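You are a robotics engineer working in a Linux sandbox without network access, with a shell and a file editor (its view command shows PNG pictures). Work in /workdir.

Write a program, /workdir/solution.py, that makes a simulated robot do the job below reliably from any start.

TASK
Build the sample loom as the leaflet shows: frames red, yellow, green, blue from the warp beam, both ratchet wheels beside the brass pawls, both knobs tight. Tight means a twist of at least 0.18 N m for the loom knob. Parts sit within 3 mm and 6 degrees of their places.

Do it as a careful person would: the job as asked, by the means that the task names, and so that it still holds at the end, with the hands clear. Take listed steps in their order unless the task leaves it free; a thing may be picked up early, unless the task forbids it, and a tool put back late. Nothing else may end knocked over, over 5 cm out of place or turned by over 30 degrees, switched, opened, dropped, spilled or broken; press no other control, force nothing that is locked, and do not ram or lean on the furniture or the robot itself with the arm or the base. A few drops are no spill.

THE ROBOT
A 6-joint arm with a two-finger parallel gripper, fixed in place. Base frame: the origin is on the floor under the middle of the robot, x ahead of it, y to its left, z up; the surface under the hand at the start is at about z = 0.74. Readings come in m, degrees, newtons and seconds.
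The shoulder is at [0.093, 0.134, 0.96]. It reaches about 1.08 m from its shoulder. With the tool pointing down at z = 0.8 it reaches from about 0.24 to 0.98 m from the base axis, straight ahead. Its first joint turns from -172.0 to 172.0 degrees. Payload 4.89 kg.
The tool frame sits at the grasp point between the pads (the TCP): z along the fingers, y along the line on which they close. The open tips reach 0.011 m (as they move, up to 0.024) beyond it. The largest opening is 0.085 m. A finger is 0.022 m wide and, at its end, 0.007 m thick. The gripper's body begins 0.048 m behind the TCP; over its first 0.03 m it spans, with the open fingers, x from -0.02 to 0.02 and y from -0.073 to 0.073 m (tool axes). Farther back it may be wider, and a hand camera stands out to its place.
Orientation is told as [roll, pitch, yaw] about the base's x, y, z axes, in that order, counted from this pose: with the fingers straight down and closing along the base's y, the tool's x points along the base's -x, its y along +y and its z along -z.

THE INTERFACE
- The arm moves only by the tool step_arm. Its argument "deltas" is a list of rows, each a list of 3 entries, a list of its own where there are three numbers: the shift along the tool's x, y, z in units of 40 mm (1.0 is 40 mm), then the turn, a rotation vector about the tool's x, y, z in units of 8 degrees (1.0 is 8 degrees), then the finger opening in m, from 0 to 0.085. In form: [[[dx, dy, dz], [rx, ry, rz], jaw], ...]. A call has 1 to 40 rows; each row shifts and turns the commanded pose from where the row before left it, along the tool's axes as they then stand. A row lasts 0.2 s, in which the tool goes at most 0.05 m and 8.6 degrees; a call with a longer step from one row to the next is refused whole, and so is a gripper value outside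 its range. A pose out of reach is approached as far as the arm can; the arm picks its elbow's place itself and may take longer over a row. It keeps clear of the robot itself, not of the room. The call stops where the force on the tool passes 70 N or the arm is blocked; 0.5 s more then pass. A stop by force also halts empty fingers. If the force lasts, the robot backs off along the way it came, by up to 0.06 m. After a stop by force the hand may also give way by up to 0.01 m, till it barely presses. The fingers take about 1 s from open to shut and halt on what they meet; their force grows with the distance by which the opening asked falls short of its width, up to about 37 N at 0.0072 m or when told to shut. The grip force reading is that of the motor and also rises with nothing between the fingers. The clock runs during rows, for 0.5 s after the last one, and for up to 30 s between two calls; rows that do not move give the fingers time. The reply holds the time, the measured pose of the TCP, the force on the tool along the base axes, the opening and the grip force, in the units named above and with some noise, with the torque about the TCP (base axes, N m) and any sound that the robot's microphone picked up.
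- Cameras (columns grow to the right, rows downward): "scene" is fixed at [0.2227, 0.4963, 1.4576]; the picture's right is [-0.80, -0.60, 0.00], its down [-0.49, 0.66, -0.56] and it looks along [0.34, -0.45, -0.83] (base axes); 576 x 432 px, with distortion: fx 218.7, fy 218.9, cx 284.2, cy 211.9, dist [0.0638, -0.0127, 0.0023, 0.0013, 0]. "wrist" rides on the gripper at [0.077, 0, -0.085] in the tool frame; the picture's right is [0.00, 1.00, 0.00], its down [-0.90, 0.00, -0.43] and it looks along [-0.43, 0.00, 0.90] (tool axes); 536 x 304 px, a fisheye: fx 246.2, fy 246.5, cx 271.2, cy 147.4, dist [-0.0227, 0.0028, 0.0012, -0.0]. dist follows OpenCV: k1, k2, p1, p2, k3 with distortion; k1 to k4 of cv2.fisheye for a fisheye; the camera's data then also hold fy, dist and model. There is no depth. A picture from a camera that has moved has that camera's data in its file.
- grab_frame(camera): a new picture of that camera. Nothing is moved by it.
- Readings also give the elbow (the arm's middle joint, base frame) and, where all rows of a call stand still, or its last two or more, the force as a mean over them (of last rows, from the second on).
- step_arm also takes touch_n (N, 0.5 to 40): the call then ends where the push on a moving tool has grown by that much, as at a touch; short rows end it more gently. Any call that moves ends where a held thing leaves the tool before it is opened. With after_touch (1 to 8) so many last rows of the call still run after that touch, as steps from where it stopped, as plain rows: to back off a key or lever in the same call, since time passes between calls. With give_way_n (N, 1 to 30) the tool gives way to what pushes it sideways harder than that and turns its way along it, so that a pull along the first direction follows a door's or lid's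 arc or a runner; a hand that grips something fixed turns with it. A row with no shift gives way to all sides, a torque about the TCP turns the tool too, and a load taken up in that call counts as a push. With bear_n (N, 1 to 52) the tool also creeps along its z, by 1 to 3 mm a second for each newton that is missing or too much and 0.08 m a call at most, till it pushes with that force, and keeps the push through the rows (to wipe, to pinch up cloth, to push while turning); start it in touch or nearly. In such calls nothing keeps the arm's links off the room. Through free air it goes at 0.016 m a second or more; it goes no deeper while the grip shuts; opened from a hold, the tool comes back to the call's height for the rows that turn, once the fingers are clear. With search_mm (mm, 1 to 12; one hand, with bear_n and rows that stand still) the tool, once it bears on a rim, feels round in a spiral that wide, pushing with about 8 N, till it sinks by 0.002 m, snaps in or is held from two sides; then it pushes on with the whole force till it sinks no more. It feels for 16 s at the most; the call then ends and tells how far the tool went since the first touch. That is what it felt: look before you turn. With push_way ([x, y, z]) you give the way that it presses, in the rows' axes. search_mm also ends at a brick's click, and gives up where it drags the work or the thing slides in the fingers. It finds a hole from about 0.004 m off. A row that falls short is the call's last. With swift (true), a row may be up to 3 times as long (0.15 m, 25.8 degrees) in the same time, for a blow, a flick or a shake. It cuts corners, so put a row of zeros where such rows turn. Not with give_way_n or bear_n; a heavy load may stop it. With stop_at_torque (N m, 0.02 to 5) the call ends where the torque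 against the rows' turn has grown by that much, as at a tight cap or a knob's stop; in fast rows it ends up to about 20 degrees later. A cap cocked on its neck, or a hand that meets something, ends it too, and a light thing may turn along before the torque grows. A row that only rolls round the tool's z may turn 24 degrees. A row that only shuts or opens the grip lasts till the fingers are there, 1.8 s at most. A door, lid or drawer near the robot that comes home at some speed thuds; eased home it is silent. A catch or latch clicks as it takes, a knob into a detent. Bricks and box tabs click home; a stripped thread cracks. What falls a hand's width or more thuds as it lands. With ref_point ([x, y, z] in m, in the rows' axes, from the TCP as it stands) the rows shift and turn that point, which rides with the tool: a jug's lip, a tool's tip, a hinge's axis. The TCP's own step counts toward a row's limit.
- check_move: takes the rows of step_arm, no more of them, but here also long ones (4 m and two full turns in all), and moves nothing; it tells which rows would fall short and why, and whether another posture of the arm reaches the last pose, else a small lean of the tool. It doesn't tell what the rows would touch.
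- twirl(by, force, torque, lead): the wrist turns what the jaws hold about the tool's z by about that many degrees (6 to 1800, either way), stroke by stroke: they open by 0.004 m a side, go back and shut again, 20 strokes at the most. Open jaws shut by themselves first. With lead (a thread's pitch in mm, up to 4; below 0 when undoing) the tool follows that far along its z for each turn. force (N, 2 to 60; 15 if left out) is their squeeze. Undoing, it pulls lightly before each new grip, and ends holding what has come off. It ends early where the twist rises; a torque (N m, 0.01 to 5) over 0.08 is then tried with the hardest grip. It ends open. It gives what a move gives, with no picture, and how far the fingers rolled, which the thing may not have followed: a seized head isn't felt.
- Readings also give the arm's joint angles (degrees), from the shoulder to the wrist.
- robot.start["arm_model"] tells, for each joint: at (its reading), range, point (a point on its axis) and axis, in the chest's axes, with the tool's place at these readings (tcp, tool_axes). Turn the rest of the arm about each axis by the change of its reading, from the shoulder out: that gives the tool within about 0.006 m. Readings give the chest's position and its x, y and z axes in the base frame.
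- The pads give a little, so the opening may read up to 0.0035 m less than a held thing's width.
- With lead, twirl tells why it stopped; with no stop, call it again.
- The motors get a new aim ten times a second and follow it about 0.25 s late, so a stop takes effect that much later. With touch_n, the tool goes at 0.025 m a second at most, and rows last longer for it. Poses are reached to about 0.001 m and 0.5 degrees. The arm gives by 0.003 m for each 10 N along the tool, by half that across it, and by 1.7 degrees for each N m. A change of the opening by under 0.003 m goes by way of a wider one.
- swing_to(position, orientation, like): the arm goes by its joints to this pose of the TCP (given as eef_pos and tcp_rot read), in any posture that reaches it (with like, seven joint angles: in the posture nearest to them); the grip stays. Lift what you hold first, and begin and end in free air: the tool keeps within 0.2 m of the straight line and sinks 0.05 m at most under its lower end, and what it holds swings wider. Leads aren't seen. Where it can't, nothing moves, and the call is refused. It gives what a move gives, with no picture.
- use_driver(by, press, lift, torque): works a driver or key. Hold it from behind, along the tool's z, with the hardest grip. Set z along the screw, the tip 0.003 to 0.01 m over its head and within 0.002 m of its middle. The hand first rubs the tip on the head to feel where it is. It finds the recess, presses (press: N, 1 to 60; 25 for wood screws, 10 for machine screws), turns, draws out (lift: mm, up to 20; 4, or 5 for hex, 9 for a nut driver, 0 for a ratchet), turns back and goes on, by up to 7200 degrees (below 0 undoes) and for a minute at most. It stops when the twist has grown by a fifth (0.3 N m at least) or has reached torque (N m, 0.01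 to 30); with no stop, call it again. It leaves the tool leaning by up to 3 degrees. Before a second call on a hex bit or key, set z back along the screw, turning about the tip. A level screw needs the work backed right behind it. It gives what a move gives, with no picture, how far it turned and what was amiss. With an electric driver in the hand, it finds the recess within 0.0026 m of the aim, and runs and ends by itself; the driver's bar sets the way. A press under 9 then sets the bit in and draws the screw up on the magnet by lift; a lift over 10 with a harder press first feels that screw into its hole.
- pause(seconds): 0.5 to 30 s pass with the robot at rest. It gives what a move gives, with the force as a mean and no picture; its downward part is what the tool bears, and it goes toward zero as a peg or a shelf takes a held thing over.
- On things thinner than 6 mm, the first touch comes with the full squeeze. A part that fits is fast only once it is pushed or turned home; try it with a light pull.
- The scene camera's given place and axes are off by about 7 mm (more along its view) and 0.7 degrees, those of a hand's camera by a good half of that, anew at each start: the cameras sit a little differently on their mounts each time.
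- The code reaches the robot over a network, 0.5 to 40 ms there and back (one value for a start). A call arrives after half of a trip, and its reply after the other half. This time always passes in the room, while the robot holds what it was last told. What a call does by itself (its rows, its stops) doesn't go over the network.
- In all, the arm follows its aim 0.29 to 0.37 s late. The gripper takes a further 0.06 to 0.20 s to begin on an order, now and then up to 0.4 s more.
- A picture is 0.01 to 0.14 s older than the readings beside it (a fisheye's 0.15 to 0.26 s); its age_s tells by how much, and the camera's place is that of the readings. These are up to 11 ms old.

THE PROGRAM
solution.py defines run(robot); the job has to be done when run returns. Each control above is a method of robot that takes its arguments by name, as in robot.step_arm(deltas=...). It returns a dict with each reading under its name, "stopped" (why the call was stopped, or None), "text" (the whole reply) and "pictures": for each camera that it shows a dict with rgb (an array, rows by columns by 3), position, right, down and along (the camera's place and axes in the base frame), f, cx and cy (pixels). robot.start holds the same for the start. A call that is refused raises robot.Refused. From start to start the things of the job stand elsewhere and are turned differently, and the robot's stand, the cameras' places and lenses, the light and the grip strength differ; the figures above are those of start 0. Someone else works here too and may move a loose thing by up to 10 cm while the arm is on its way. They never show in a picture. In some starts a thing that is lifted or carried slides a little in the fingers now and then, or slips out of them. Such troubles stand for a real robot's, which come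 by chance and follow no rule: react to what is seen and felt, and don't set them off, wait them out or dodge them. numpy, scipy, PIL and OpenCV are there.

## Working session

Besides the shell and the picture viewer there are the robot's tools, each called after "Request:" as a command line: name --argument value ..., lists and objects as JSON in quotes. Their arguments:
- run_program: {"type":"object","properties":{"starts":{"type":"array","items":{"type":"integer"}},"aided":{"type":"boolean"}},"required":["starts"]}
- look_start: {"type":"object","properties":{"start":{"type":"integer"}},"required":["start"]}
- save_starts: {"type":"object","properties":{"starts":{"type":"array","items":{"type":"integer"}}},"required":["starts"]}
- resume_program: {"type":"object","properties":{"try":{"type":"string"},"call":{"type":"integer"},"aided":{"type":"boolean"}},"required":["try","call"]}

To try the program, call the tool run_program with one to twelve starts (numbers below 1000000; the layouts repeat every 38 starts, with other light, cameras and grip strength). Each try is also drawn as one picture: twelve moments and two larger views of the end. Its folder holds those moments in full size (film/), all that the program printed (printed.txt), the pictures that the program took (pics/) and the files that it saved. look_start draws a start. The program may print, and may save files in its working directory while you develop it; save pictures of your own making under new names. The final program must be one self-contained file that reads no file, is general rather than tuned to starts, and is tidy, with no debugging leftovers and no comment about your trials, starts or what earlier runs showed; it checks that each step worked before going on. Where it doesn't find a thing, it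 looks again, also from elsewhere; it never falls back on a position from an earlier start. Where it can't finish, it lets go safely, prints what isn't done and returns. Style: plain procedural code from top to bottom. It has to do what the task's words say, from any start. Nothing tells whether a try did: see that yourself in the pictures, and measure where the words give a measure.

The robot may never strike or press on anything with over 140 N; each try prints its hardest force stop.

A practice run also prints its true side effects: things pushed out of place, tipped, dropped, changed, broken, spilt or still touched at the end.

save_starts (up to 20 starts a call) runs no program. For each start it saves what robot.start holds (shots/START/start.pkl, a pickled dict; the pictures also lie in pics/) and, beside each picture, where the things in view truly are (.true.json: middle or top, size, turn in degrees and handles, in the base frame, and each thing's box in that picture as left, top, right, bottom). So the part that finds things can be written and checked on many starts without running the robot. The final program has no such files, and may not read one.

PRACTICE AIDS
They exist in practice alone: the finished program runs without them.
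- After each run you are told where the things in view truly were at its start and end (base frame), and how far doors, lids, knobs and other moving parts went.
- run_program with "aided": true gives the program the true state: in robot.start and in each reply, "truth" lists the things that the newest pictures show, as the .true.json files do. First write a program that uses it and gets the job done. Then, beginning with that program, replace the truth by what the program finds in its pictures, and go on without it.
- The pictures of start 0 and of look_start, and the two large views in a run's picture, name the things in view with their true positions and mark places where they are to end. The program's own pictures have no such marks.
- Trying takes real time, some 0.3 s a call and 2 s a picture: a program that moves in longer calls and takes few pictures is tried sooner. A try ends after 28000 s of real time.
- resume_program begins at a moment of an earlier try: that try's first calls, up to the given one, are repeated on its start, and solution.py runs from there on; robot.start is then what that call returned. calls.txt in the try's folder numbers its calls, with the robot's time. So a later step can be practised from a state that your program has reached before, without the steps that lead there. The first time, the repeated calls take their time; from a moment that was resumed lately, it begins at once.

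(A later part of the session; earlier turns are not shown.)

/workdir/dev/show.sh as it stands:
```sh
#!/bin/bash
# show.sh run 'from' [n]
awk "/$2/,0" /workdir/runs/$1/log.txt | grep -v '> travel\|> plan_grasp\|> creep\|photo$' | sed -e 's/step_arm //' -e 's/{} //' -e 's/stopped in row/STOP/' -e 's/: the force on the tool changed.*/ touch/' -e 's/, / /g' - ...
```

Request:
run_program --starts '[63,88,77,99,40,44,48,52]' --aided true

```text
start 63: the program ran to its end; ended at 1564 s after 593 calls; force stops 0; side effects: none; picture: runs/030_start63/film.png
truly, at the start (base frame, m): loom frame middle [0.595, -0.388, 0.808], turned 140.0 degrees; red heddle frame middle [0.807, -0.216, 0.793], turned -128.0 degrees; yellow heddle frame middle [0.888, -0.113, 0.793], turned -128.0 degrees; green heddle frame middle [0.78, -0.251, 0.793], turned -128.0 degrees; blue heddle frame middle [0.861, -0.147, 0.793], turned -128.0 degrees; reed middle [0.834, -0.182, 0.785], turned -128.0 degrees; warp beam middle [0.428, -0.544, 0.773], turned -134.0 degrees; take-up roller middle [0.379, -0.594, 0.773], turned -134.0 degrees; cross beam middle [0.739, -0.108, 0.758], turned -38.0 degrees; cross beam middle [0.692, -0.071, 0.758], turned -38.0 degrees; reed rail middle [0.29, -0.583, 0.757], turned 49.0 degrees; castle board middle [0.325, -0.733, 0.755], turned -120.0 degrees; loom knob middle [0.285, -0.479, 0.758], turned -134.0 degrees; loom knob middle [0.189, -0.568, 0.758], turned -147.0 degrees
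truly, at the end (base frame, m): loom frame middle [0.595, -0.388, 0.808], turned 140.0 degrees; yellow heddle frame middle [0.612, -0.406, 0.812], turned 140.0 degrees; green heddle frame middle [0.598, -0.392, 0.812], turned 140.0 degrees; blue heddle frame middle [0.582, -0.379, 0.812], turned 140.0 degrees; reed middle [0.545, -0.348, 0.804], turned 140.0 degrees; warp beam middle [0.672, -0.453, 0.785], turned 140.0 degrees; take-up roller middle [0.516, -0.322, 0.785], turned 140.0 degrees; cross beam middle [0.701, -0.478, 0.831], turned -40.0 degrees; cross beam middle [0.486, -0.3, 0.831], turned -40.0 degrees; reed rail middle [0.545, -0.349, 0.846], turned 140.0 degrees; castle board middle [0.606, -0.399, 0.864], turned -40.0 degrees; loom knob middle [0.653, -0.342, 0.879], turned 68.0 degrees; loom knob middle [0.558, -0.456, 0.879], turned -27.0 degrees
........+....

start 88: the program ran to its end; ended at 1350 s after 542 calls; force stops 0; side effects: none; picture: runs/030_start88/film.png
truly, at the start (base frame, m): loom frame middle [0.515, -0.454, 0.808], turned 145.0 degrees; red heddle frame middle [0.754, -0.231, 0.793], turned -135.0 degrees; yellow heddle frame middle [0.847, -0.137, 0.793], turned -135.0 degrees; green heddle frame middle [0.723, -0.262, 0.793], turned -135.0 degrees; blue heddle frame middle [0.816, -0.168, 0.793], turned -135.0 degrees; reed middle [0.785, -0.2, 0.785], turned -135.0 degrees; warp beam middle [0.391, -0.566, 0.773], turned -135.0 degrees; take-up roller middle [0.3, -0.761, 0.775], turned 29.0 degrees; cross beam middle [0.699, -0.115, 0.758], turned -45.0 degrees; cross beam middle [0.656, -0.073, 0.758], turned -45.0 degrees; reed rail middle [0.302, -0.657, 0.757], turned -135.0 degrees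; castle board middle [0.254, -0.704, 0.755], turned -135.0 degrees; loom knob middle [0.252, -0.527, 0.758], turned -173.0 degrees; loom knob middle [0.161, -0.51, 0.753], turned -78.0 degrees; shaft board middle [0.735, -0.15, 0.756], turned -135.0 degrees
truly, at the end (base frame, m): loom frame middle [0.515, -0.454, 0.808], turned 145.0 degrees; yellow heddle frame middle [0.534, -0.471, 0.812], turned 145.0 degrees; green heddle frame middle [0.517, -0.46, 0.812], turned 146.0 degrees; blue heddle frame middle [0.502, -0.447, 0.812], turned 146.0 degrees; reed middle [0.462, -0.421, 0.804], turned 145.0 degrees; warp beam middle [0.597, -0.511, 0.785], turned 145.0 degrees; take-up roller middle [0.43, -0.396, 0.785], turned 146.0 degrees; cross beam middle [0.629, -0.535, 0.831], turned -35.0 degrees; cross beam middle [0.399, -0.377, 0.831], turned -35.0 degrees; reed rail middle [0.461, -0.42, 0.846], turned -35.0 degrees; castle board middle [0.527, -0.464, 0.864], turned -34.0 degrees; loom knob middle [0.484, -0.525, 0.879], turned 83.0 degrees; loom knob middle [0.568, -0.404, 0.879], turned 13.0 degrees; beam board middle [0.292, -0.604, 0.76], turned -135.0 degrees
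........+....

start 77: the program ran to its end; ended at 1655 s after 952 calls; force stops 0; side effects: loom cross on the floor; picture: runs/030_start77/film.png
truly, at the start (base frame, m): loom frame middle [0.591, -0.416, 0.808], turned -32.0 degrees; red heddle frame middle [0.813, -0.294, 0.793], turned -135.0 degrees; yellow heddle frame middle [0.906, -0.2, 0.793], turned -135.0 degrees; green heddle frame middle [0.782, -0.325, 0.793], turned -135.0 degrees; blue heddle frame middle [0.875, -0.231, 0.793], turned -135.0 degrees; reed middle [0.844, -0.263, 0.785], turned -135.0 degrees; warp beam middle [0.429, -0.615, 0.773], turned -135.0 degrees; take-up roller middle [0.379, -0.665, 0.773], turned -135.0 degrees; cross beam middle [0.759, -0.178, 0.758], turned -45.0 degrees; cross beam middle [0.716, -0.136, 0.758], turned -45.0 degrees; reed rail middle [0.285, -0.463, 0.748], turned 129.0 degrees; castle board middle [0.209, -0.829, 0.746], turned 16.0 degrees; loom knob middle [0.301, -0.525, 0.758], turned -99.0 degrees; loom knob middle [0.156, -0.652, 0.758], turned -20.0 degrees; beam board middle [0.329, -0.654, 0.76], turned -135.0 degrees
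truly, at the end (base frame, m): loom frame middle [0.591, -0.416, 0.808], turned -32.0 degrees; red heddle frame middle [0.554, -0.391, 0.812], turned 148.0 degrees; yellow heddle frame middle [0.571, -0.401, 0.812], turned 148.0 degrees; green heddle frame middle [0.588, -0.411, 0.812], turned 148.0 degrees; blue heddle frame middle [0.604, -0.422, 0.812], turned 148.0 degrees; reed middle [0.645, -0.446, 0.804], turned 148.0 degrees; warp beam middle [0.505, -0.364, 0.785], turned -32.0 degrees; take-up roller middle [0.678, -0.47, 0.785], turned -32.0 degrees; cross beam middle [0.473, -0.341, 0.831], turned 148.0 degrees; cross beam middle [0.017, -0.374, 0.011], turned -165.0 degrees; reed rail middle [0.645, -0.447, 0.846], turned 148.0 degrees; castle board middle [0.209, -0.829, 0.746], turned 16.0 degrees; loom knob middle [0.301, -0.525, 0.758], turned -99.0 degrees; loom knob middle [0.156, -0.652, 0.758], turned -20.0 degrees
........+f

start 99: the program ran to its end; ended at 1196 s after 471 calls; force stops 0; side effects: none; picture: runs/030_start99/film.png
truly, at the start (base frame, m): loom frame middle [0.562, -0.462, 0.808], turned -60.0 degrees; red heddle frame middle [0.753, -0.302, 0.793], turned -131.0 degrees; yellow heddle frame middle [0.84, -0.203, 0.793], turned -131.0 degrees; green heddle frame middle [0.724, -0.335, 0.793], turned -131.0 degrees; blue heddle frame middle [0.811, -0.236, 0.793], turned -131.0 degrees; reed middle [0.782, -0.269, 0.785], turned -131.0 degrees; warp beam middle [0.393, -0.651, 0.773], turned -135.0 degrees; take-up roller middle [0.344, -0.7, 0.773], turned -135.0 degrees; cross beam middle [0.692, -0.19, 0.758], turned -41.0 degrees; cross beam middle [0.647, -0.15, 0.758], turned -41.0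 degrees; reed rail middle [0.353, -0.805, 0.757], turned 34.0 degrees; castle board middle [0.153, -0.838, 0.746], turned -173.0 degrees; loom knob middle [0.205, -0.515, 0.749], turned 137.0 degrees; loom knob middle [0.177, -0.694, 0.758], turned -111.0 degrees; shaft board middle [0.73, -0.223, 0.756], turned -131.0 degrees
truly, at the end (base frame, m): loom frame middle [0.562, -0.461, 0.808], turned -60.0 degrees; red heddle frame middle [0.542, -0.421, 0.812], turned 119.0 degrees; yellow heddle frame middle [0.552, -0.438, 0.812], turned 119.0 degrees; green heddle frame middle [0.563, -0.456, 0.812], turned -60.0 degrees; reed middle [0.595, -0.515, 0.804], turned 120.0 degrees; warp beam middle [0.512, -0.375, 0.785], turned -60.0 degrees; take-up roller middle [0.613, -0.551, 0.785], turned -60.0 degrees; cross beam middle [0.495, -0.339, 0.831], turned -60.0 degrees; cross beam middle [0.634, -0.582, 0.831], turned -60.0 degrees; reed rail middle [0.596, -0.514, 0.846], turned 120.0 degrees; castle board middle [0.557, -0.447, 0.864], turned -60.0 degrees; loom knob middle [0.621, -0.411, 0.879], turned -134.0 degrees; loom knob middle [0.492, -0.484, 0.879], turned 49.0 degrees
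........+....

start 40: the program ran to its end; ended at 1171 s after 462 calls; force stops 0; side effects: none; picture: runs/030_start40/film.png
truly, at the start (base frame, m): loom frame middle [0.636, -0.269, 0.808], turned 130.0 degrees; red heddle frame middle [0.83, -0.173, 0.793], turned -136.0 degrees; yellow heddle frame middle [0.925, -0.081, 0.793], turned -136.0 degrees; green heddle frame middle [0.799, -0.203, 0.793], turned -136.0 degrees; blue heddle frame middle [0.894, -0.112, 0.793], turned -136.0 degrees; reed middle [0.862, -0.142, 0.785], turned -136.0 degrees; warp beam middle [0.499, -0.472, 0.762], turned -52.0 degrees; take-up roller middle [0.182, -0.635, 0.754], turned 46.0 degrees; cross beam middle [0.779, -0.056, 0.758], turned -46.0 degrees; cross beam middle [0.714, -0.022, 0.758], turned 132.0 degrees; reed rail middle [0.357, -0.628, 0.757], turned -138.0 degrees; castle board middle [0.312, -0.709, 0.755], turned -162.0 degrees; loom knob middle [0.426, -0.409, 0.749], turned 111.0 degrees; loom knob middle [0.228, -0.484, 0.758], turned -55.0 degrees; beam board middle [0.35, -0.574, 0.76], turned -138.0 degrees
truly, at the end (base frame, m): loom frame middle [0.635, -0.269, 0.808], turned 130.0 degrees; red heddle frame middle [0.662, -0.305, 0.812], turned 130.0 degrees; yellow heddle frame middle [0.65, -0.289, 0.812], turned 130.0 degrees; green heddle frame middle [0.637, -0.274, 0.812], turned 130.0 degrees; blue heddle frame middle [0.624, -0.259, 0.812], turned 130.0 degrees; reed middle [0.593, -0.222, 0.804], turned 130.0 degrees; warp beam middle [0.698, -0.346, 0.785], turned 129.0 degrees; take-up roller middle [0.57, -0.19, 0.785], turned 129.0 degrees; cross beam middle [0.722, -0.379, 0.831], turned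 -50.0 degrees; cross beam middle [0.545, -0.163, 0.831], turned 130.0 degrees; reed rail middle [0.594, -0.222, 0.846], turned -50.0 degrees; castle board middle [0.644, -0.282, 0.864], turned -50.0 degrees; loom knob middle [0.586, -0.329, 0.879], turned -148.0 degrees; loom knob middle [0.7, -0.235, 0.879], turned 118.0 degrees
........+....

start 44: the program ran to its end; ended at 1132 s after 438 calls; force stops 0; side effects: none; picture: runs/030_start44/film.png
truly, at the start (base frame, m): loom frame middle [0.458, -0.317, 0.808], turned -155.0 degrees; red heddle frame middle [0.729, -0.211, 0.793], turned -135.0 degrees; yellow heddle frame middle [0.822, -0.118, 0.793], turned -135.0 degrees; green heddle frame middle [0.698, -0.243, 0.793], turned -135.0 degrees; blue heddle frame middle [0.791, -0.149, 0.793], turned -135.0 degrees; reed middle [0.76, -0.18, 0.785], turned -135.0 degrees; warp beam middle [0.35, -0.533, 0.773], turned -134.0 degrees; take-up roller middle [0.183, -0.706, 0.766], turned -159.0 degrees; cross beam middle [0.675, -0.095, 0.758], turned -45.0 degrees; cross beam middle [0.633, -0.053, 0.758], turned -45.0 degrees; reed rail middle [0.262, -0.626, 0.757], turned -134.0 degrees; castle board middle [0.152, -0.725, 0.746], turned 48.0 degrees; loom knob middle [0.222, -0.454, 0.758], turned -23.0 degrees; loom knob middle [0.084, -0.538, 0.758], turned 32.0 degrees; beam board middle [0.251, -0.573, 0.76], turned -134.0 degrees; loom leaflet middle [0.743, -0.613, 0.873], turned -138.0 degrees
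truly, at the end (base frame, m): loom frame middle [0.458, -0.317, 0.808], turned -154.0 degrees; red heddle frame middle [0.5, -0.3, 0.812], turned -154.0 degrees; green heddle frame middle [0.464, -0.317, 0.812], turned -154.0 degrees; blue heddle frame middle [0.445, -0.326, 0.812], turned -155.0 degrees; reed middle [0.402, -0.346, 0.804], turned -155.0 degrees; warp beam middle [0.548, -0.273, 0.785], turned -154.0 degrees; take-up roller middle [0.365, -0.361, 0.785], turned -154.0 degrees; cross beam middle [0.584, -0.259, 0.831], turned 25.0 degrees; cross beam middle [0.332, -0.378, 0.831], turned 26.0 degrees; reed rail middle [0.402, -0.346, 0.846], turned -154.0 degrees; castle board middle [0.472, -0.312, 0.864], turned 26.0 degrees; loom knob middle [0.44, -0.246, 0.879], turned 134.0 degrees; loom knob middle [0.504, -0.379, 0.879], turned -131.0 degrees
........+....

start 48: the program ran to its end; ended at 1427 s after 575 calls; force stops 0; side effects: none; picture: runs/030_start48/film.png
truly, at the start (base frame, m): loom frame middle [0.554, -0.42, 0.808], turned -150.0 degrees; red heddle frame middle [0.787, -0.27, 0.793], turned -141.0 degrees; yellow heddle frame middle [0.889, -0.187, 0.793], turned -141.0 degrees; green heddle frame middle [0.753, -0.298, 0.793], turned -141.0 degrees; blue heddle frame middle [0.855, -0.215, 0.793], turned -141.0 degrees; reed middle [0.821, -0.243, 0.785], turned -141.0 degrees; warp beam middle [0.437, -0.628, 0.773], turned -137.0 degrees; take-up roller middle [0.619, -0.696, 0.755], turned 132.0 degrees; cross beam middle [0.722, -0.159, 0.758], turned 135.0 degrees; cross beam middle [0.707, -0.103, 0.758], turned -51.0 degrees; reed rail middle [0.29, -0.827, 0.756], turned -35.0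 degrees; castle board middle [0.232, -0.759, 0.754], turned 131.0 degrees; loom knob middle [0.227, -0.524, 0.749], turned 84.0 degrees; loom knob middle [0.202, -0.662, 0.758], turned -89.0 degrees
truly, at the end (base frame, m): loom frame middle [0.553, -0.42, 0.808], turned -150.0 degrees; red heddle frame middle [0.593, -0.398, 0.812], turned -150.0 degrees; green heddle frame middle [0.558, -0.419, 0.812], turned -150.0 degrees; blue heddle frame middle [0.541, -0.43, 0.812], turned -150.0 degrees; reed middle [0.499, -0.453, 0.804], turned -149.0 degrees; warp beam middle [0.639, -0.369, 0.785], turned -149.0 degrees; take-up roller middle [0.464, -0.472, 0.785], turned 30.0 degrees; cross beam middle [0.675, -0.351, 0.831], turned 30.0 degrees; cross beam middle [0.434, -0.492, 0.831], turned -150.0 degrees; reed rail middle [0.5, -0.454, 0.846], turned 30.0 degrees; castle board middle [0.567, -0.414, 0.864], turned 31.0 degrees; loom knob middle [0.605, -0.478, 0.879], turned -89.0 degrees; loom knob middle [0.53, -0.35, 0.879], turned 84.0 degrees
........+....

start 52: the program ran to its end; ended at 1268 s after 477 calls; force stops 0; side effects: none; picture: runs/030_start52/film.png
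truly, at the start (base frame, m): loom frame middle [0.535, -0.293, 0.808], turned 130.0 degrees; red heddle frame middle [0.777, -0.186, 0.793], turned -132.0 degrees; yellow heddle frame middle [0.865, -0.087, 0.793], turned -132.0 degrees; green heddle frame middle [0.748, -0.219, 0.793], turned -132.0 degrees; blue heddle frame middle [0.836, -0.12, 0.793], turned -132.0 degrees; reed middle [0.807, -0.153, 0.785], turned -132.0 degrees; warp beam middle [0.418, -0.517, 0.773], turned -133.0 degrees; take-up roller middle [0.547, -0.609, 0.754], turned 140.0 degrees; cross beam middle [0.717, -0.074, 0.758], turned -42.0 degrees; cross beam middle [0.663, -0.063, 0.758], turned -43.0 degrees; reed rail middle [0.142, -0.692, 0.748], turned 17.0 degrees; castle board middle [0.362, -0.679, 0.755], turned -147.0 degrees; loom knob middle [0.281, -0.497, 0.758], turned -52.0 degrees; loom knob middle [0.092, -0.507, 0.749], turned -5.0 degrees; shaft board middle [0.754, -0.107, 0.756], turned -132.0 degrees
truly, at the end (base frame, m): loom frame middle [0.535, -0.293, 0.808], turned 130.0 degrees; red heddle frame middle [0.563, -0.328, 0.812], turned 130.0 degrees; yellow heddle frame middle [0.55, -0.312, 0.812], turned 130.0 degrees; green heddle frame middle [0.538, -0.297, 0.812], turned 130.0 degrees; blue heddle frame middle [0.525, -0.282, 0.812], turned 130.0 degrees; reed middle [0.494, -0.246, 0.804], turned 130.0 degrees; warp beam middle [0.599, -0.369, 0.785], turned 130.0 degrees; take-up roller middle [0.469, -0.214, 0.785], turned -50.0 degrees; cross beam middle [0.624, -0.4, 0.831], turned -50.0 degrees; cross beam middle [0.444, -0.187, 0.831], turned -49.0 degrees; reed rail middle [0.494, -0.246, 0.846], turned 130.0 degrees; castle board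 middle [0.544, -0.305, 0.864], turned -49.0 degrees; loom knob middle [0.6, -0.257, 0.879], turned 143.0 degrees; loom knob middle [0.487, -0.353, 0.879], turned -63.0 degrees
........+....
```

```bash
cd /workdir; for s in 63 88 77 99 40 44 48 52; do echo == $s $(grep -h "=== shove\|^[a-z -]*: \|DOUBT\|> rake\|> make_room\|> set_down\|> look_every" runs/030_start$s/log.txt | cut -c1-60 | tr '\n' ';' | sed 's/  */ /g'); done; W=210 dev/show.sh 030_start77 '^> locate front cross' 50
```

```text
== 63 === shove back cross beam [ 50.55 -21.67 0. ];> make_room back cross beam; > rake_clear back cross beam;> make_room back cross beam; > rake_clear back cross beam;> make_room back cross beam; > rake_clear back cross beam;back cross beam: a finger met something ;> make_room back cross beam; > rake_clear back cross beam;back cross beam: a finger met something ;back cross beam: a finger met something ;> make_room back cross beam; > rake_clear back cross beam;back cross beam: a finger met something ;back cross beam: a finger met something ;> make_room back cross beam; > rake_clear back cross beam;
== 88 === shove back cross beam [ 47.85 -27.11 0. ];> make_room back cross beam; > rake_clear back cross beam;> make_room back cross beam; > rake_clear back cross beam;first knob: it is no longer where it was ;> set_down second knob;
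== 77 reed rail: a finger met something ;reed rail: a finger met something ;reed rail: a finger met something ;reed rail: a finger met something ;=== shove back cross beam [ 27.71 -47.51 0. ];back cross beam: it does not sit right ; > look_everywhere back cross beam;back cross beam: it does not go in as it is held ;> set_down back cross beam;> set_down back cross beam;back cross beam: it does not go in as it is held ;> set_down back cross beam;back cross beam: the arm does not get there ; DOUBT;back cross beam: it does not go in as it is held ;> set_down back cross beam;back cross beam: it does not go in as it is held ;> set_down back cross beam; > look_everywhere front cross beam;front cross beam: it is no longer where it was ; > look_everywhere front cross beam;front cross beam: it is not to be found ; > look_everywhere front cross beam;front cross beam: it is not to be found ;front cross beam: the fingers did not shut on it as planned ; > look_everywhere front cross beam;front cross beam: it is not to be found ;
== 99 === shove back cross beam [ 49.32 -24.35 0. ];> make_room back cross beam; > rake_clear back cross beam;> make_room back cross beam; > rake_clear back cross beam;
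== 40 === shove back cross beam [ 14.26 -58.28 0. ];back cross beam: a finger met something ;> make_room back cross beam; > rake_clear back cross beam;
== 44 === shove back cross beam [ 47.62 -27.52 0. ];> make_room back cross beam; > rake_clear back cross beam;
== 48 === shove back cross beam [ 27.85 -47.42 0. ];> make_room back cross beam; > rake_clear back cross beam;> make_room back cross beam; > rake_clear back cross beam;back cross beam: a finger met something ;castle board: it is no longer where it was ;castle board: it slipped out of the fingers ;first knob: it cannot go in as it is held ;> set_down first knob;
== 52 === shove back cross beam [ 41.16 -36.48 0. ];> make_room back cross beam; > rake_clear back cross beam;> make_room back cross beam; > rake_clear back cross beam;back cross beam: a finger met something ;> make_room back cross beam; > rake_clear back cross beam;
> locate front cross beam
 #728 rows 1 t 1228.9 p [ 477.4 -334.3 917.5] r [0.0 0.5 -121.7] F [-0.5 -0.9 -0.9] T [0.01 -0.01 0.04] gap 85.4 0.2 
 grasp [ 8. 0. 17.72 0. 0. 180. ] open 42 direct True turns 0
 #729 rows 7 t 1230.9 p [ 649.2 -244.3 916.8] r [14.1 -2.5 -140.4] F [0.4 0.2 -0.3] T [0.02 0.0 -0.02] gap 85.4 0.0 
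 #731 rows 5 t 1232.6 p [ 629.4 -193. 838.7] r [14.1 -2.4 -140.4] F [0.0 -0.2 0.0] T [0.02 -0.01 -0.01] gap 85.4 0.1 
 judge 2 q 0.01 [ 628.41 -219.53 755.8 ] yaw 42.76 tilt 4.6 truth d [155.41 121.47 -75.2 ] dyaw 164.8 tilt 0
 judge 2 q 0.01 [ 627.06 -219.94 757.36] yaw 41.81 tilt 2.6 truth d [154.06 121.06 -73.64] dyaw 163.8 tilt 0
 judge 2 q 0.00 [ 630.18 -218.21 756.72] yaw 41.76 tilt 90.0 truth d [157.18 122.79 -74.28] dyaw 163.8 tilt 0
 judge 1 q 0.01 [ 628.22 -219.52 756.27] yaw 42.97 tilt 3.9 truth d [155.22 121.48 -74.73] dyaw 165.0 tilt 0
 > look_around front cross beam
 #733 rows 8 t 1235.3 p [ 642.7 -188.2 1000.6] r [-0.1 0.0 -109.1] F [0.3 0.8 -0.1] T [-0.02 0.0 0.0] gap 85.4 0.0 
 #735 rows 14 t 1238.7 p [ 602.9 -206.5 1000.5] r [-0.1 -0.1 -19.1] F [-0.6 0.1 1.0] T [0.0 0.0 0.01] gap 85.4 0.1 
 #737 rows 14 t 1242.1 p [ 622. -244.4 999.9] r [0.1 -0.2 70.9] F [0.2 -0.5 -0.5] T [-0.01 -0.02 0.0] gap 85.4 0.0 
 tumbled q 0.21 [399.4 -24.93 806.94] yaw -17.26 tilt 39.1 truth d [-73.6 316.07 -24.06] dyaw 104.7 tilt 0
 tumbled q 0.13 [ 707.99 -490.78 821.56] yaw 54.92 tilt 91.7 truth d [ 234.99 -149.78 -9.44] dyaw 176.9 tilt 0
 tumbled q 0.13 [628.64 -64.42 986.44] yaw 84.86 tilt 90.7 truth d [155.64 276.58 155.44] dyaw -153.1 tilt 0
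 < look_around cpu 6s
 grasp [ 7.6 -0. 19.12 0. 40. -0. ] open 42 direct True turns 0
 #739 rows 14 t 1251.6 p [434.5 39.9 955.5] r [-0.4 0.7 -17.8] F [0.8 -0.7 0.2] T [0.01 0.0 -0.03] gap 85.4 0.0 
 #741 rows 5 t 1253.2 p [394.8 -23.4 896.9] r [-0.4 0.8 -17.7] F [1.1 0.1 0.8] T [-0.01 -0.02 0.01] gap 85.4 0.0 
 judge 2 q 0.03 [400.31 -25.31 804.9 ] yaw -17.22 tilt 39.3 truth d [-72.69 315.69 -26.1 ] dyaw 104.8 tilt 0
 judge 2 q 0.03 [399.95 -25.3 805.17] yaw -17.16 tilt 38.9 truth d [-73.05 315.7 -25.83] dyaw 104.8 tilt 0
 judge 2 q 0.03 [399.52 -24.87 804.84] yaw -19.19 tilt 90.1 truth d [-73.48 316.13 -26.16] dyaw 102.8 tilt 0
 tumbled q 0.09 [543.43 157.81 808.1 ] yaw 20.49 tilt 51.9 truth d [ 70.43 498.81 -22.9 ] dyaw 142.5 tilt 0
 tumbled q 0.08 [549.63 166.85 814.17] yaw 6.51 tilt 89.0 truth d [ 76.63 507.85 -16.83] dyaw 128.5 tilt 0
 tumbled q 0.04 [580.51 193.13 750.66] yaw -172.46 tilt 90.0 truth d [107.51 534.13 -80.34] dyaw -50.5 tilt 0
 judge 1 q 0.04 [400.27 -25.23 805.06] yaw -17.22 tilt 38.2 truth d [-72.73 315.77 -25.94] dyaw 104.8 tilt 0
 > look_everywhere front cross beam
 #743 rows 14 t 1259.1 p [ 811.6 1. 1040.5] r [0.1 -0.1 0.0] F [0.2 0.5 -0.2] T [-0.02 -0.02 -0.01] gap 85.4 0.1 
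 #745 rows 9 t 1261.6 p [ 634.5 -167.8 1040.6] r [0.2 -0.1 -14.9] F [0.8 -0.7 0.5] T [0.02 0.02 0.01] gap 85.4 0.2 
 #747 rows 8 t 1263.8 p [ 463.9 -336.6 1042.3] r [-0.1 0.2 -36.0] F [0.6 0.7 -0.2] T [-0.01 -0.01 0.03] gap 85.4 0.0 
 #749 rows 8 t 1266.0 p [ 297.1 -502.7 1039.4] r [0.1 0.0 -59.7] F [0.9 -0.2 0.0] T [0.0 0.01 -0.01] gap 85.4 0.0 
 #751 rows 9 t 1268.4 p [ 128.6 -676.2 1039.5] r [0.1 -0.4 -79.3] F [-0.1 0.0 0.1] T [0.01 0.0 -0.01] gap 85.4 0.1 
 #753 rows 8 t 1270.6 p [ 287.2 -802.4 1027.2] r [0.1 -12.0 -70.4] F [-0.2 -0.7 -0.2] T [0.0 -0.04 0.02] gap 85.4 0.0 
 #755 rows 8 t 1272.8 p [ 475.6 -688.8 1039.2] r [-0.1 -0.2 -55.2] F [-0.5 -0.3 0.6] T [0.01 -0.02 0.01] gap 85.4 0.0 
 #757 rows 9 t 1275.3 p [ 648. -517. 1040.5] r [0.0 0.2 -38.5] F [0.0 0.7 -0.7] T [0.02 0.0 0.0] gap 85.4 0.1 
 #759 rows 9 t 1277.7 p [ 822.2 -347.7 1040.5] r [0.0 0.0 -23.3] F [0.5 0.4 0.3] T [0.0 0.02 -0.01] gap 85.4 0.1 
 #761 rows 8 t 1279.9 p [ 933.6 -168.4 1028.6] r [-0.2 -12.0 -10.0] F [-0.2 0.1 0.4] T [0.0 -0.01 0.0] gap 85.4 0.1 
 > sort_out
 front cross beam [ 203.45 -766.91 754.71] yaw -72.97 tilt 6.4truth d [-269.55 -425.91 -76.29] dyaw 49.0 tilt 0
 castle board [ 209.19 -829.13 744.37] yaw -73.72 tilt 0.1truth d [ 0.19 -0.13 -1.63] dyaw -179.7 tilt 0
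 first knob [ 300.9 -524.43 757.73] yaw 54.40 tilt 0.0truth d [-0.1 0.57 -0.27] dyaw 63.4 tilt 0
 second knob [ 156.11 -651.39 758.44] yaw -64.73 tilt 0.0truth d [0.11 0.61 0.44] dyaw -134.7 tilt 0
 < sort_out cpu 8s
 < look_everywhere cpu 9s
 grasp [-36. 0. 17.72 -0. -0. 0. ] open 42 direct True turns 0
 #763 rows 25 t 1294.0 p [ 268.8 -744.5 901.7] r [0.0 6.6 -72.7] F [0.0 0.8 0.5] T [0.0 -0.02 -0.03] gap 85.4 0.1 
 #765 rows 5 t 1295.6 p [ 196.8 -741.2 846.1] r [0.0 6.6 -72.7] F [0.3 -0.7 0.3] T [-0.01 0.01 0.05] gap 85.4 0.1 
 judge 2 q 0.21 [ 204.12 -763.08 747.01] yaw -73.96 tilt 8.1 truth d [-268.88 -422.08 -83.99] dyaw 48.0 tilt 0
 judge 2 q 0.21 [ 204.14 -763.13 746.98] yaw -73.96 tilt 8.1 truth d [-268.86 -422.13 -84.02] dyaw 48.0 tilt 0
```

```bash
cd /workdir && cat > dev/brief.sh <<'EOF'
#!/bin/bash
# brief.sh run from n
awk "/$2/,0" /workdir/runs/$1/log.txt | grep -v '> travel\|> plan_grasp\|^ *< \|photo$\|grasp None\|tumbled\|judge 1\|> survey\|> sort_out\|!! Setback' | grep -v "^ *#[0-9]* step_arm rows [0-9]* {} .*[0-9] $" | grep -v "^ *\(castle\|first\|second\).*truth d" | sed -e 's/step_arm //' -e 's/stopped in row/STOP/' -e 's/: the force on the tool changed[^:]*\(heard.*\)\?/ touch \1/' -e 's/, / /g' -e 's/  */ /g' -e 's/ T \[[^]]*\]//' -e "s/{'touch_n': /{/" -e 's/ t [0-9.]* / /' | cut -c1-${W:-140} | head -${3:-60}
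EOF
chmod +x dev/brief.sh; dev/brief.sh 030_start77 '=== shove' 125
```

```text
=== shove back cross beam [ 27.71 -47.51 0. ]
#270 rows 31 {3.5} p [ 746.4 -154.4 790.8] r [-0.1 -0.2 30.1] F [0.5 0.3 1.0] gap 0.0 23.9 STOP 25 touch 
#271 rows 9 {3.5} p [ 746.3 -154.4 790.8] r [-0.1 -0.2 30.1] F [-0.1 0.9 1.3] gap 0.0 24.0 STOP 3 touch 
#273 rows 35 {4} p [ 780.9 -212.5 792.9] r [-0.1 -0.2 30.1] F [-0.8 0.3 -0.2] gap 0.0 24.5 
> locate back cross beam
 grasp [ 8. 0. 17.72 0. 0. 180. ] open 42 direct True turns 0
 judge 2 q 0.47 [ 748.75 -169.26 756.88] yaw -134.18 tilt 0.2 truth d [-26.25 -26.26 -1.12] dyaw 179.8 tilt 0
 judge 2 q 0.46 [ 748.79 -169.21 756.88] yaw -134.18 tilt 0.2 truth d [-26.21 -26.21 -1.12] dyaw 179.8 tilt 0
 judge 2 q 0.37 [ 753.64 -164.88 755.99] yaw -134.14 tilt 81.4 truth d [-21.36 -21.88 -2.01] dyaw 179.9 tilt 0
 grasp [ 8. -0. 17.72 0. 0. 180. ] open 42 direct True turns 0
> pick_up back cross beam
 > take_hold back cross beam
 settled [ 0.29 -0.34 0.47 -0.3 0.08 -0.08]
 #282 rows 12 {3.5} p [ 743.6 -176. 774.2] r [0.2 -0.1 45.9] F [0.3 -0.6 0.3] gap 41.8 0.1 
 grip q 0.51 [ -8.38 0.17 17.79 -0.59 -0.02 179.79] truth d [-26.07 -26.84 -1.64] dyaw -179.8 tilt 0
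 #285 rows 7 {10} p [ 742.9 -176.9 803.9] r [0.3 0.0 45.9] F [0.1 0.3 -0.1] gap 22.3 29.6 
> put_in back cross beam
 loom q 0.65 [ 592.61 -414.61 740.01] yaw -31.60 tilt 0.0 truth d [2.61 1.39 0.01] dyaw 0.4 tilt 0
 grip q 0.49 [ -8.35 0. 18. -0.87 -0. -179.98] truth d [-19.77 -32.15 -1.39] dyaw -179.7 tilt 1
 loom q 0.58 [ 592.23 -414.76 740.01] yaw -31.57 tilt 0.0 truth d [2.23 1.24 0.01] dyaw 0.4 tilt 0
 settled [ 0.21 0.13 -0.06 -0.21 0.06 -0.35]
 #291 rows 10 {3.5} p [ 469.5 -349.2 859.6] r [0.2 -0.6 58.8] F [-0.1 -0.8 -0.5] gap 22.3 30.1 STOP 7 touch 
 #292 rows 5 {3.5} p [ 468.3 -349. 859.1] r [-0.3 -0.8 58.3] F [-0.9 -0.6 0.4] gap 22.3 29.9 STOP 4 touch 
 #293 rows 4 {3.5} p [ 469.1 -349.2 856.8] r [0.0 -0.7 58.6] F [-0.2 0.5 3.1] gap 22.3 29.5 
 #294 rows 14 {5} p [ 469. -349.7 840.5] r [0.0 -0.8 58.6] F [0.1 -0.2 2.9] gap 22.3 29.7 
> let_go back cross beam
loom q 0.55 [ 592.23 -414.56 740.01] yaw -31.63 tilt 0.0 truth d [2.23 1.44 0.01] dyaw 0.4 tilt 0
seat False q 0.37 [ 0.06 -1.33 3.65 -0.01 0.3 -0.04] truth d [ 0.32 34.12 -13.8 ] tilt 37
back cross beam: it does not sit right 
> locate back cross beam
 grasp [ 8. -0. 17.72 0. -0. 180. ] open 42 direct True turns 0
 judge 2 q 0.30 [ 474.17 -336.52 822.09] yaw -123.00 tilt 1.1 truth d [-15.83 -24.52 5.09] dyaw -177.0 tilt 37
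 judge 2 q 0.30 [ 474.22 -336.39 821.81] yaw -122.93 tilt 2.2 truth d [-15.78 -24.39 4.81] dyaw -176.9 tilt 37
 judge 2 q 0.33 [ 472.21 -335.22 815.94] yaw -123.48 tilt 90.0 truth d [-17.79 -23.22 -1.06] dyaw -177.5 tilt 37
 > look_around back cross beam
 grasp [-18.04 0. 81.74 -0. -48. -0. ] open 42 direct False turns 1
 judge 2 q 0.12 [ 509.15 -283.27 868.62] yaw 49.24 tilt 91.7 truth d [19.15 28.73 51.62] dyaw -4.8 tilt 37
 judge 2 q 0.11 [ 510.45 -282.75 869.17] yaw 42.93 tilt 61.5 truth d [20.45 29.25 52.17] dyaw -11.1 tilt 37
 judge 2 q 0.11 [ 508.77 -284.79 871.66] yaw 56.14 tilt 92.8 truth d [18.77 27.21 54.66] dyaw 2.1 tilt 37
 grasp [ 8. 0. 17.72 0. -0. 180. ] open 42 direct True turns 0
 judge 2 q 0.29 [ 476.3 -338.09 829.86] yaw 57.62 tilt 11.6 truth d [-13.7 -26.09 12.86] dyaw 3.6 tilt 37
 judge 2 q 0.29 [ 476.35 -338.02 829.87] yaw 57.66 tilt 11.5 truth d [-13.65 -26.02 12.87] dyaw 3.7 tilt 37
 judge 2 q 0.27 [ 475.12 -338.27 819.32] yaw 59.39 tilt 90.0 truth d [-14.88 -26.27 2.32] dyaw 5.4 tilt 37
 grasp [ 18.04 0. 81.74 73.21 -0. 164.44] open 42 direct False turns 1
 judge 2 q 0.12 [ 508.39 -291.75 884.91] yaw 61.02 tilt 58.6 truth d [18.39 20.25 67.91] dyaw 7.0 tilt 37
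 judge 2 q 0.11 [ 508.75 -290.84 886.41] yaw 59.84 tilt 59.2 truth d [18.75 21.16 69.41] dyaw 5.8 tilt 37
 judge 2 q 0.10 [ 513.55 -283.37 893.06] yaw 60.56 tilt 98.2 truth d [23.55 28.63 76.06] dyaw 6.6 tilt 37
 > look_everywhere back cross beam
 back cross beam [ 722.6 -136.02 746.94] yaw -134.75 tilt 90.0truth d [ 6.6 -0.02 -11.06] dyaw -179.7 tilt 0
 front cross beam [ 631.96 -215.96 754.99] yaw 39.39 tilt 14.4truth d [-84.04 -79.96 -3.01] dyaw -5.6 tilt 0
 judge 2 q 0.66 [ 716.98 -136.77 755.08] yaw -134.46 tilt 80.4 truth d [ 0.98 -0.77 -2.92] dyaw -179.5 tilt 0
 judge 2 q 0.87 [ 716.72 -136.52 755.9 ] yaw -134.48 tilt 0.5 truth d [ 0.72 -0.52 -2.1 ] dyaw -179.5 tilt 0
 judge 2 q 0.66 [ 717. -136.77 755.06] yaw -134.46 tilt 80.4 truth d [ 1. -0.77 -2.94] dyaw -179.5 tilt 0
 grasp [ 8. -0. 17.72 0. 0. 180. ] open 42 direct True turns 0
> pick_up back cross beam
 > take_hold back cross beam
 settled [-0.4 -1. -0.34 0.09 0.09 0.12]
 #349 rows 12 {3.5} p [ 712.5 -142.2 774.3] r [-0.1 -0.4 45.4] F [-0.6 -0.5 0.8] gap 42.0 0.0 
 grip q 0.98 [ -7.37 0.09 17.42 0.04 -0.01 179.91] truth d [ 0.61 -0.02 -1.37] dyaw -179.5 tilt 0
 #352 rows 7 {10} p [ 711.9 -142.3 804.1] r [-0.1 -0.4 45.4] F [1.1 0.1 -0.7] gap 22.1 30.0 
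> put_in back cross beam
 loom q 0.64 [ 592.2 -414.48 740.01] yaw -31.59 tilt 0.0 truth d [2.2 1.52 0.01] dyaw 0.4 tilt 0
 grip q 0.82 [ -7.14 -0.02 17.53 3.86 -0. -179.92] truth d [ 0.59 0.1 -2.51] dyaw 179.6 tilt 4
 loom q 0.59 [ 592.02 -414.49 740.01] yaw -31.57 tilt 0.0 truth d [2.02 1.51 0.01] dyaw 0.4 tilt 0
 settled [ 0.39 -0.03 -2.18 0. -0.26 -0.13]
 #361 rows 11 {3.5} p [ 469.1 -346.8 868. ] r [-0.1 2.3 58.6] F [-0.8 -1.9 1.8] gap 22.1 30.0 STOP 3 touch 
 #362 rows 12 {3.5} p [ 468.7 -345.8 868.1] r [-0.3 2.5 58.6] F [-1.4 -3.5 1.1] gap 22.1 30.0 STOP 3 touch 
 grip q 0.82 [ -7.17 -0. 17.67 12.71 -0.01 -179.38] truth d [-0.17 0.55 -3.14] dyaw 179.9 tilt 8
 loom q 0.61 [ 592.27 -414.7 740.01] yaw -31.53 tilt 0.0 truth d [2.27 1.3 0.01] dyaw 0.5 tilt 0
 settled [ 0.61 0.4 -1.93 -0.12 -0.21 0.14]
 #369 rows 11 {3.5} p [ 470.3 -345.4 868.5] r [0.2 8.2 58.5] F [-0.9 -3.4 1.7] gap 22.1 30.2 STOP 2 touch 
 #370 rows 12 {3.5} p [ 470.6 -345.2 868.6] r [0.1 8.3 58.6] F [-1.6 -2.9 0.8] gap 22.1 29.7 STOP 3 touch 
 grip q 0.81 [ -7.16 0.07 17.16 21.61 -0. -178.54] truth d [-0.03 0.72 -3.64] dyaw -179.6 tilt 9
 loom q 0.6 [ 591.98 -415.14 740.01] yaw -31.52 tilt 0.0 truth d [1.98 0.86 0.01] dyaw 0.5 tilt 0
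 settled [ 0.27 0.7 -1.93 -0.02 -0.5 0.13]
 #377 rows 11 {3.5} p [ 471. -343.3 868.2] r [0.1 13.5 58.6] F [0.4 -0.6 1.2] gap 22.1 30.1 STOP 4 touch 
 #378 rows 12 {3.5} p [ 470.2 -343.4 867.8] r [0.2 13.4 58.6] F [0.0 -0.5 1.4] gap 22.1 30.0 STOP 4 touch 
 grip q 0.77 [ -7.05 0.11 16.34 30.1 0.01 -177.37] truth d [ 0.07 0.6 -4.62] dyaw -179.5 tilt 9
 loom q 0.65 [ 592.38 -415.07 740.01] yaw -31.49 tilt 0.0 truth d [2.37 0.93 0.01] dyaw 0.5 tilt 0
 settled [ 0.2 -0.43 -0.5 0.09 -0.06 0.11]
 #382 rows 10 {3.5} p [ 471.7 -343.6 865.1] r [-0.1 19.4 58.5] F [-0.1 -0.9 -0.8] gap 22.1 29.8 STOP 4 touch 
 #383 rows 9 {3.5} p [ 472. -343.9 865.2] r [0.0 19.3 58.3] F [-0.6 -0.1 0.7] gap 22.1 29.7 STOP 3 touch 
 grip q 0.77 [ -7.17 0.11 16.26 38.02 -0.02 -175.76] truth d [ 1.16 1.24 -5.1 ] dyaw 179.7 tilt 10
 loom q 0.62 [ 592.26 -414.7 740.01] yaw -31.44 tilt 0.0 truth d [2.25 1.3 0.01] dyaw 0.6 tilt 0
 settled [-0.29 0.34 -1.25 0.27 -0.21 -0.32]
 #387 rows 10 {3.5} p [ 473.4 -341. 866.1] r [-0.1 24.5 59.0] F [-1.0 -0.7 0.9] gap 22.1 30.3 STOP 3 touch 
 #388 rows 10 {3.5} p [ 473.5 -341.3 866.2] r [0.0 24.4 58.9] F [0.0 -0.5 0.4] gap 22.1 29.6 STOP 2 touch 
 grip q 0.8 [ -6.63 -0.14 15.81 46.33 -0.1 -173.61] truth d [ 0.49 0.8 -5.23] dyaw 179.6 tilt 9
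 loom q 0.58 [ 591.88 -414.73 740.01] yaw -31.52 tilt 0.0 truth d [0.88 1.27 0.01] dyaw 0.5 tilt 0
 settled [-0.22 0.16 -1.02 0.17 0.02 0.1 ]
 #393 rows 10 {3.5} p [ 472.6 -339. 864.7] r [-0.1 30.2 58.9] F [-1.1 -1.4 0.0] gap 22.1 29.9 STOP 3 touch 
 #394 rows 10 {3.5} p [ 472.6 -339. 864.7] r [-0.1 30.2 58.9] F [-0.2 -0.5 0.7] gap 22.1 29.7 STOP 3 touch 
 grip q 0.82 [ -6.55 -0.04 14.75 54.39 -0.08 -171.33] truth d [ 0.37 1.45 -5.53] dyaw -179.8 tilt 10
 loom q 0.59 [ 592. -415.1 740.01] yaw -31.54 tilt 0.0 truth d [1. 0.9 0.01] dyaw 0.5 tilt 0
 settled [ 0.41 -0.25 -0.75 -0.17 -0.32 -0.14]
 #401 rows 10 {3.5} p [ 475.6 -338.2 864.2] r [0.4 35.1 58.9] F [-3.1 -2.2 3.3] gap 22.1 29.6 STOP 4 touch 
 #402 rows 10 {3.5} p [ 475.6 -338.3 864.2] r [0.3 35.2 58.9] F [-2.3 -1.6 1.6] gap 22.1 30.1 STOP 4 touch 
 grip q 0.83 [ -6.19 -0.2 14.44 61.06 -0.09 -169.08] truth d [ 1.02 1.21 -6.01] dyaw 179.4 tilt 9
 loom q 0.58 [ 592.12 -414.76 740.01] yaw -31.52 tilt 0.0 truth d [1.11 1.24 0.01] dyaw 0.5 tilt 0
 settled [-0.15 0.16 -1.57 0.05 -0.21 0.34]
 #407 rows 10 {3.5} p [ 474.1 -338.2 856.5] r [-0.3 39.5 58.6] F [0.1 -0.1 0.7] gap 22.1 29.8 STOP 9 touch 
 #408 rows 5 {3.5} p [ 474.3 -338.3 856.4] r [0.2 39.8 58.8] F [-0.3 -0.7 -0.3] gap 22.1 29.6 STOP 4 touch 
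back cross beam: it does not go in as it is held 
> set_down back cross beam
 grip q 0.83 [ -6.25 -0.27 13.58 70.42 -0.12 -165.39] truth d [ 3.73 -6.56 2. ] dyaw -1.9 tilt 102
 #413 rows 18 {3.5} p [ 389. -446.1 833.6] r [-0.6 -44.2 -59.5] F [0.0 0.3 0.3] gap 22.1 29.5 STOP 16 touch 
 #414 rows 6 {3.5} p [ 388.9 -446. 833.6] r [-0.7 -44.2 -59.5] F [0.2 -0.3 0.8] gap 22.1 29.2 STOP 3 touch 
 > let_go back cross beam
> locate back cross beam
 grasp [ 18.04 0. 81.74 73.21 -0. 164.44] open 42 direct False turns 1
 judge 2 q 0.19 [ 383.86 -447.21 834.92] yaw -150.61 tilt 90.0 truth d [ 15.86 -21.21 8.92] dyaw -116.6 tilt 90
 judge 2 q 0.27 [ 384.77 -450.4 830.09] yaw -151.26 tilt 90.0 truth d [ 16.77 -24.4 4.09] dyaw -117.3 tilt 90
 judge 2 q 0.23 [ 384.24 -452.07 832.73] yaw -151.18 tilt 90.0 truth d [ 16.24 -26.07 6.73] dyaw -117.2 tilt 90
 > look_around back cross beam
 grasp [ 18.04 0. 81.74 73.21 -0. 164.44] open 42 direct False turns 1
 judge 2 q 0.77 [ 367.87 -425.2 825.01] yaw -117.08 tilt 90.0 truth d [-0.13 0.8 -0.99] dyaw -83.1 tilt 90
 judge 2 q 0.77 [ 367.87 -425.19 825. ] yaw -117.35 tilt 90.0 truth d [-0.13 0.81 -1. ] dyaw -83.3 tilt 90
 judge 2 q 0.68 [ 373.26 -428.46 826.59] yaw -104.60 tilt 90.0 truth d [ 5.26 -2.46 0.59] dyaw -70.6 tilt 90
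 back cross beam [ 367.87 -425.2 825.01] yaw -117.08 tilt 90.0truth d [-0.13 0.8 -0.99] dyaw -83.1 tilt 90
 front cross beam [ 631.96 -215.96 754.99] yaw 39.39 tilt 14.4truth d [147.96 107.04 -58.01] dyaw -16.6 tilt 33
 grasp [ 18.04 0. 81.74 73.21 -0. 164.44] open 42 direct False turns 1
> pick_up back cross beam
 > take_hold back cross beam
 settled [-0.12 -0.61 -0.52 -0.07 0. -0.22]
 #455 rows 12 {3.5} p [ 382.3 -436.3 908.4] r [-0.2 -48.0 144.3] F [0.2 -0.7 -0.5] gap 42.6 0.0 
```

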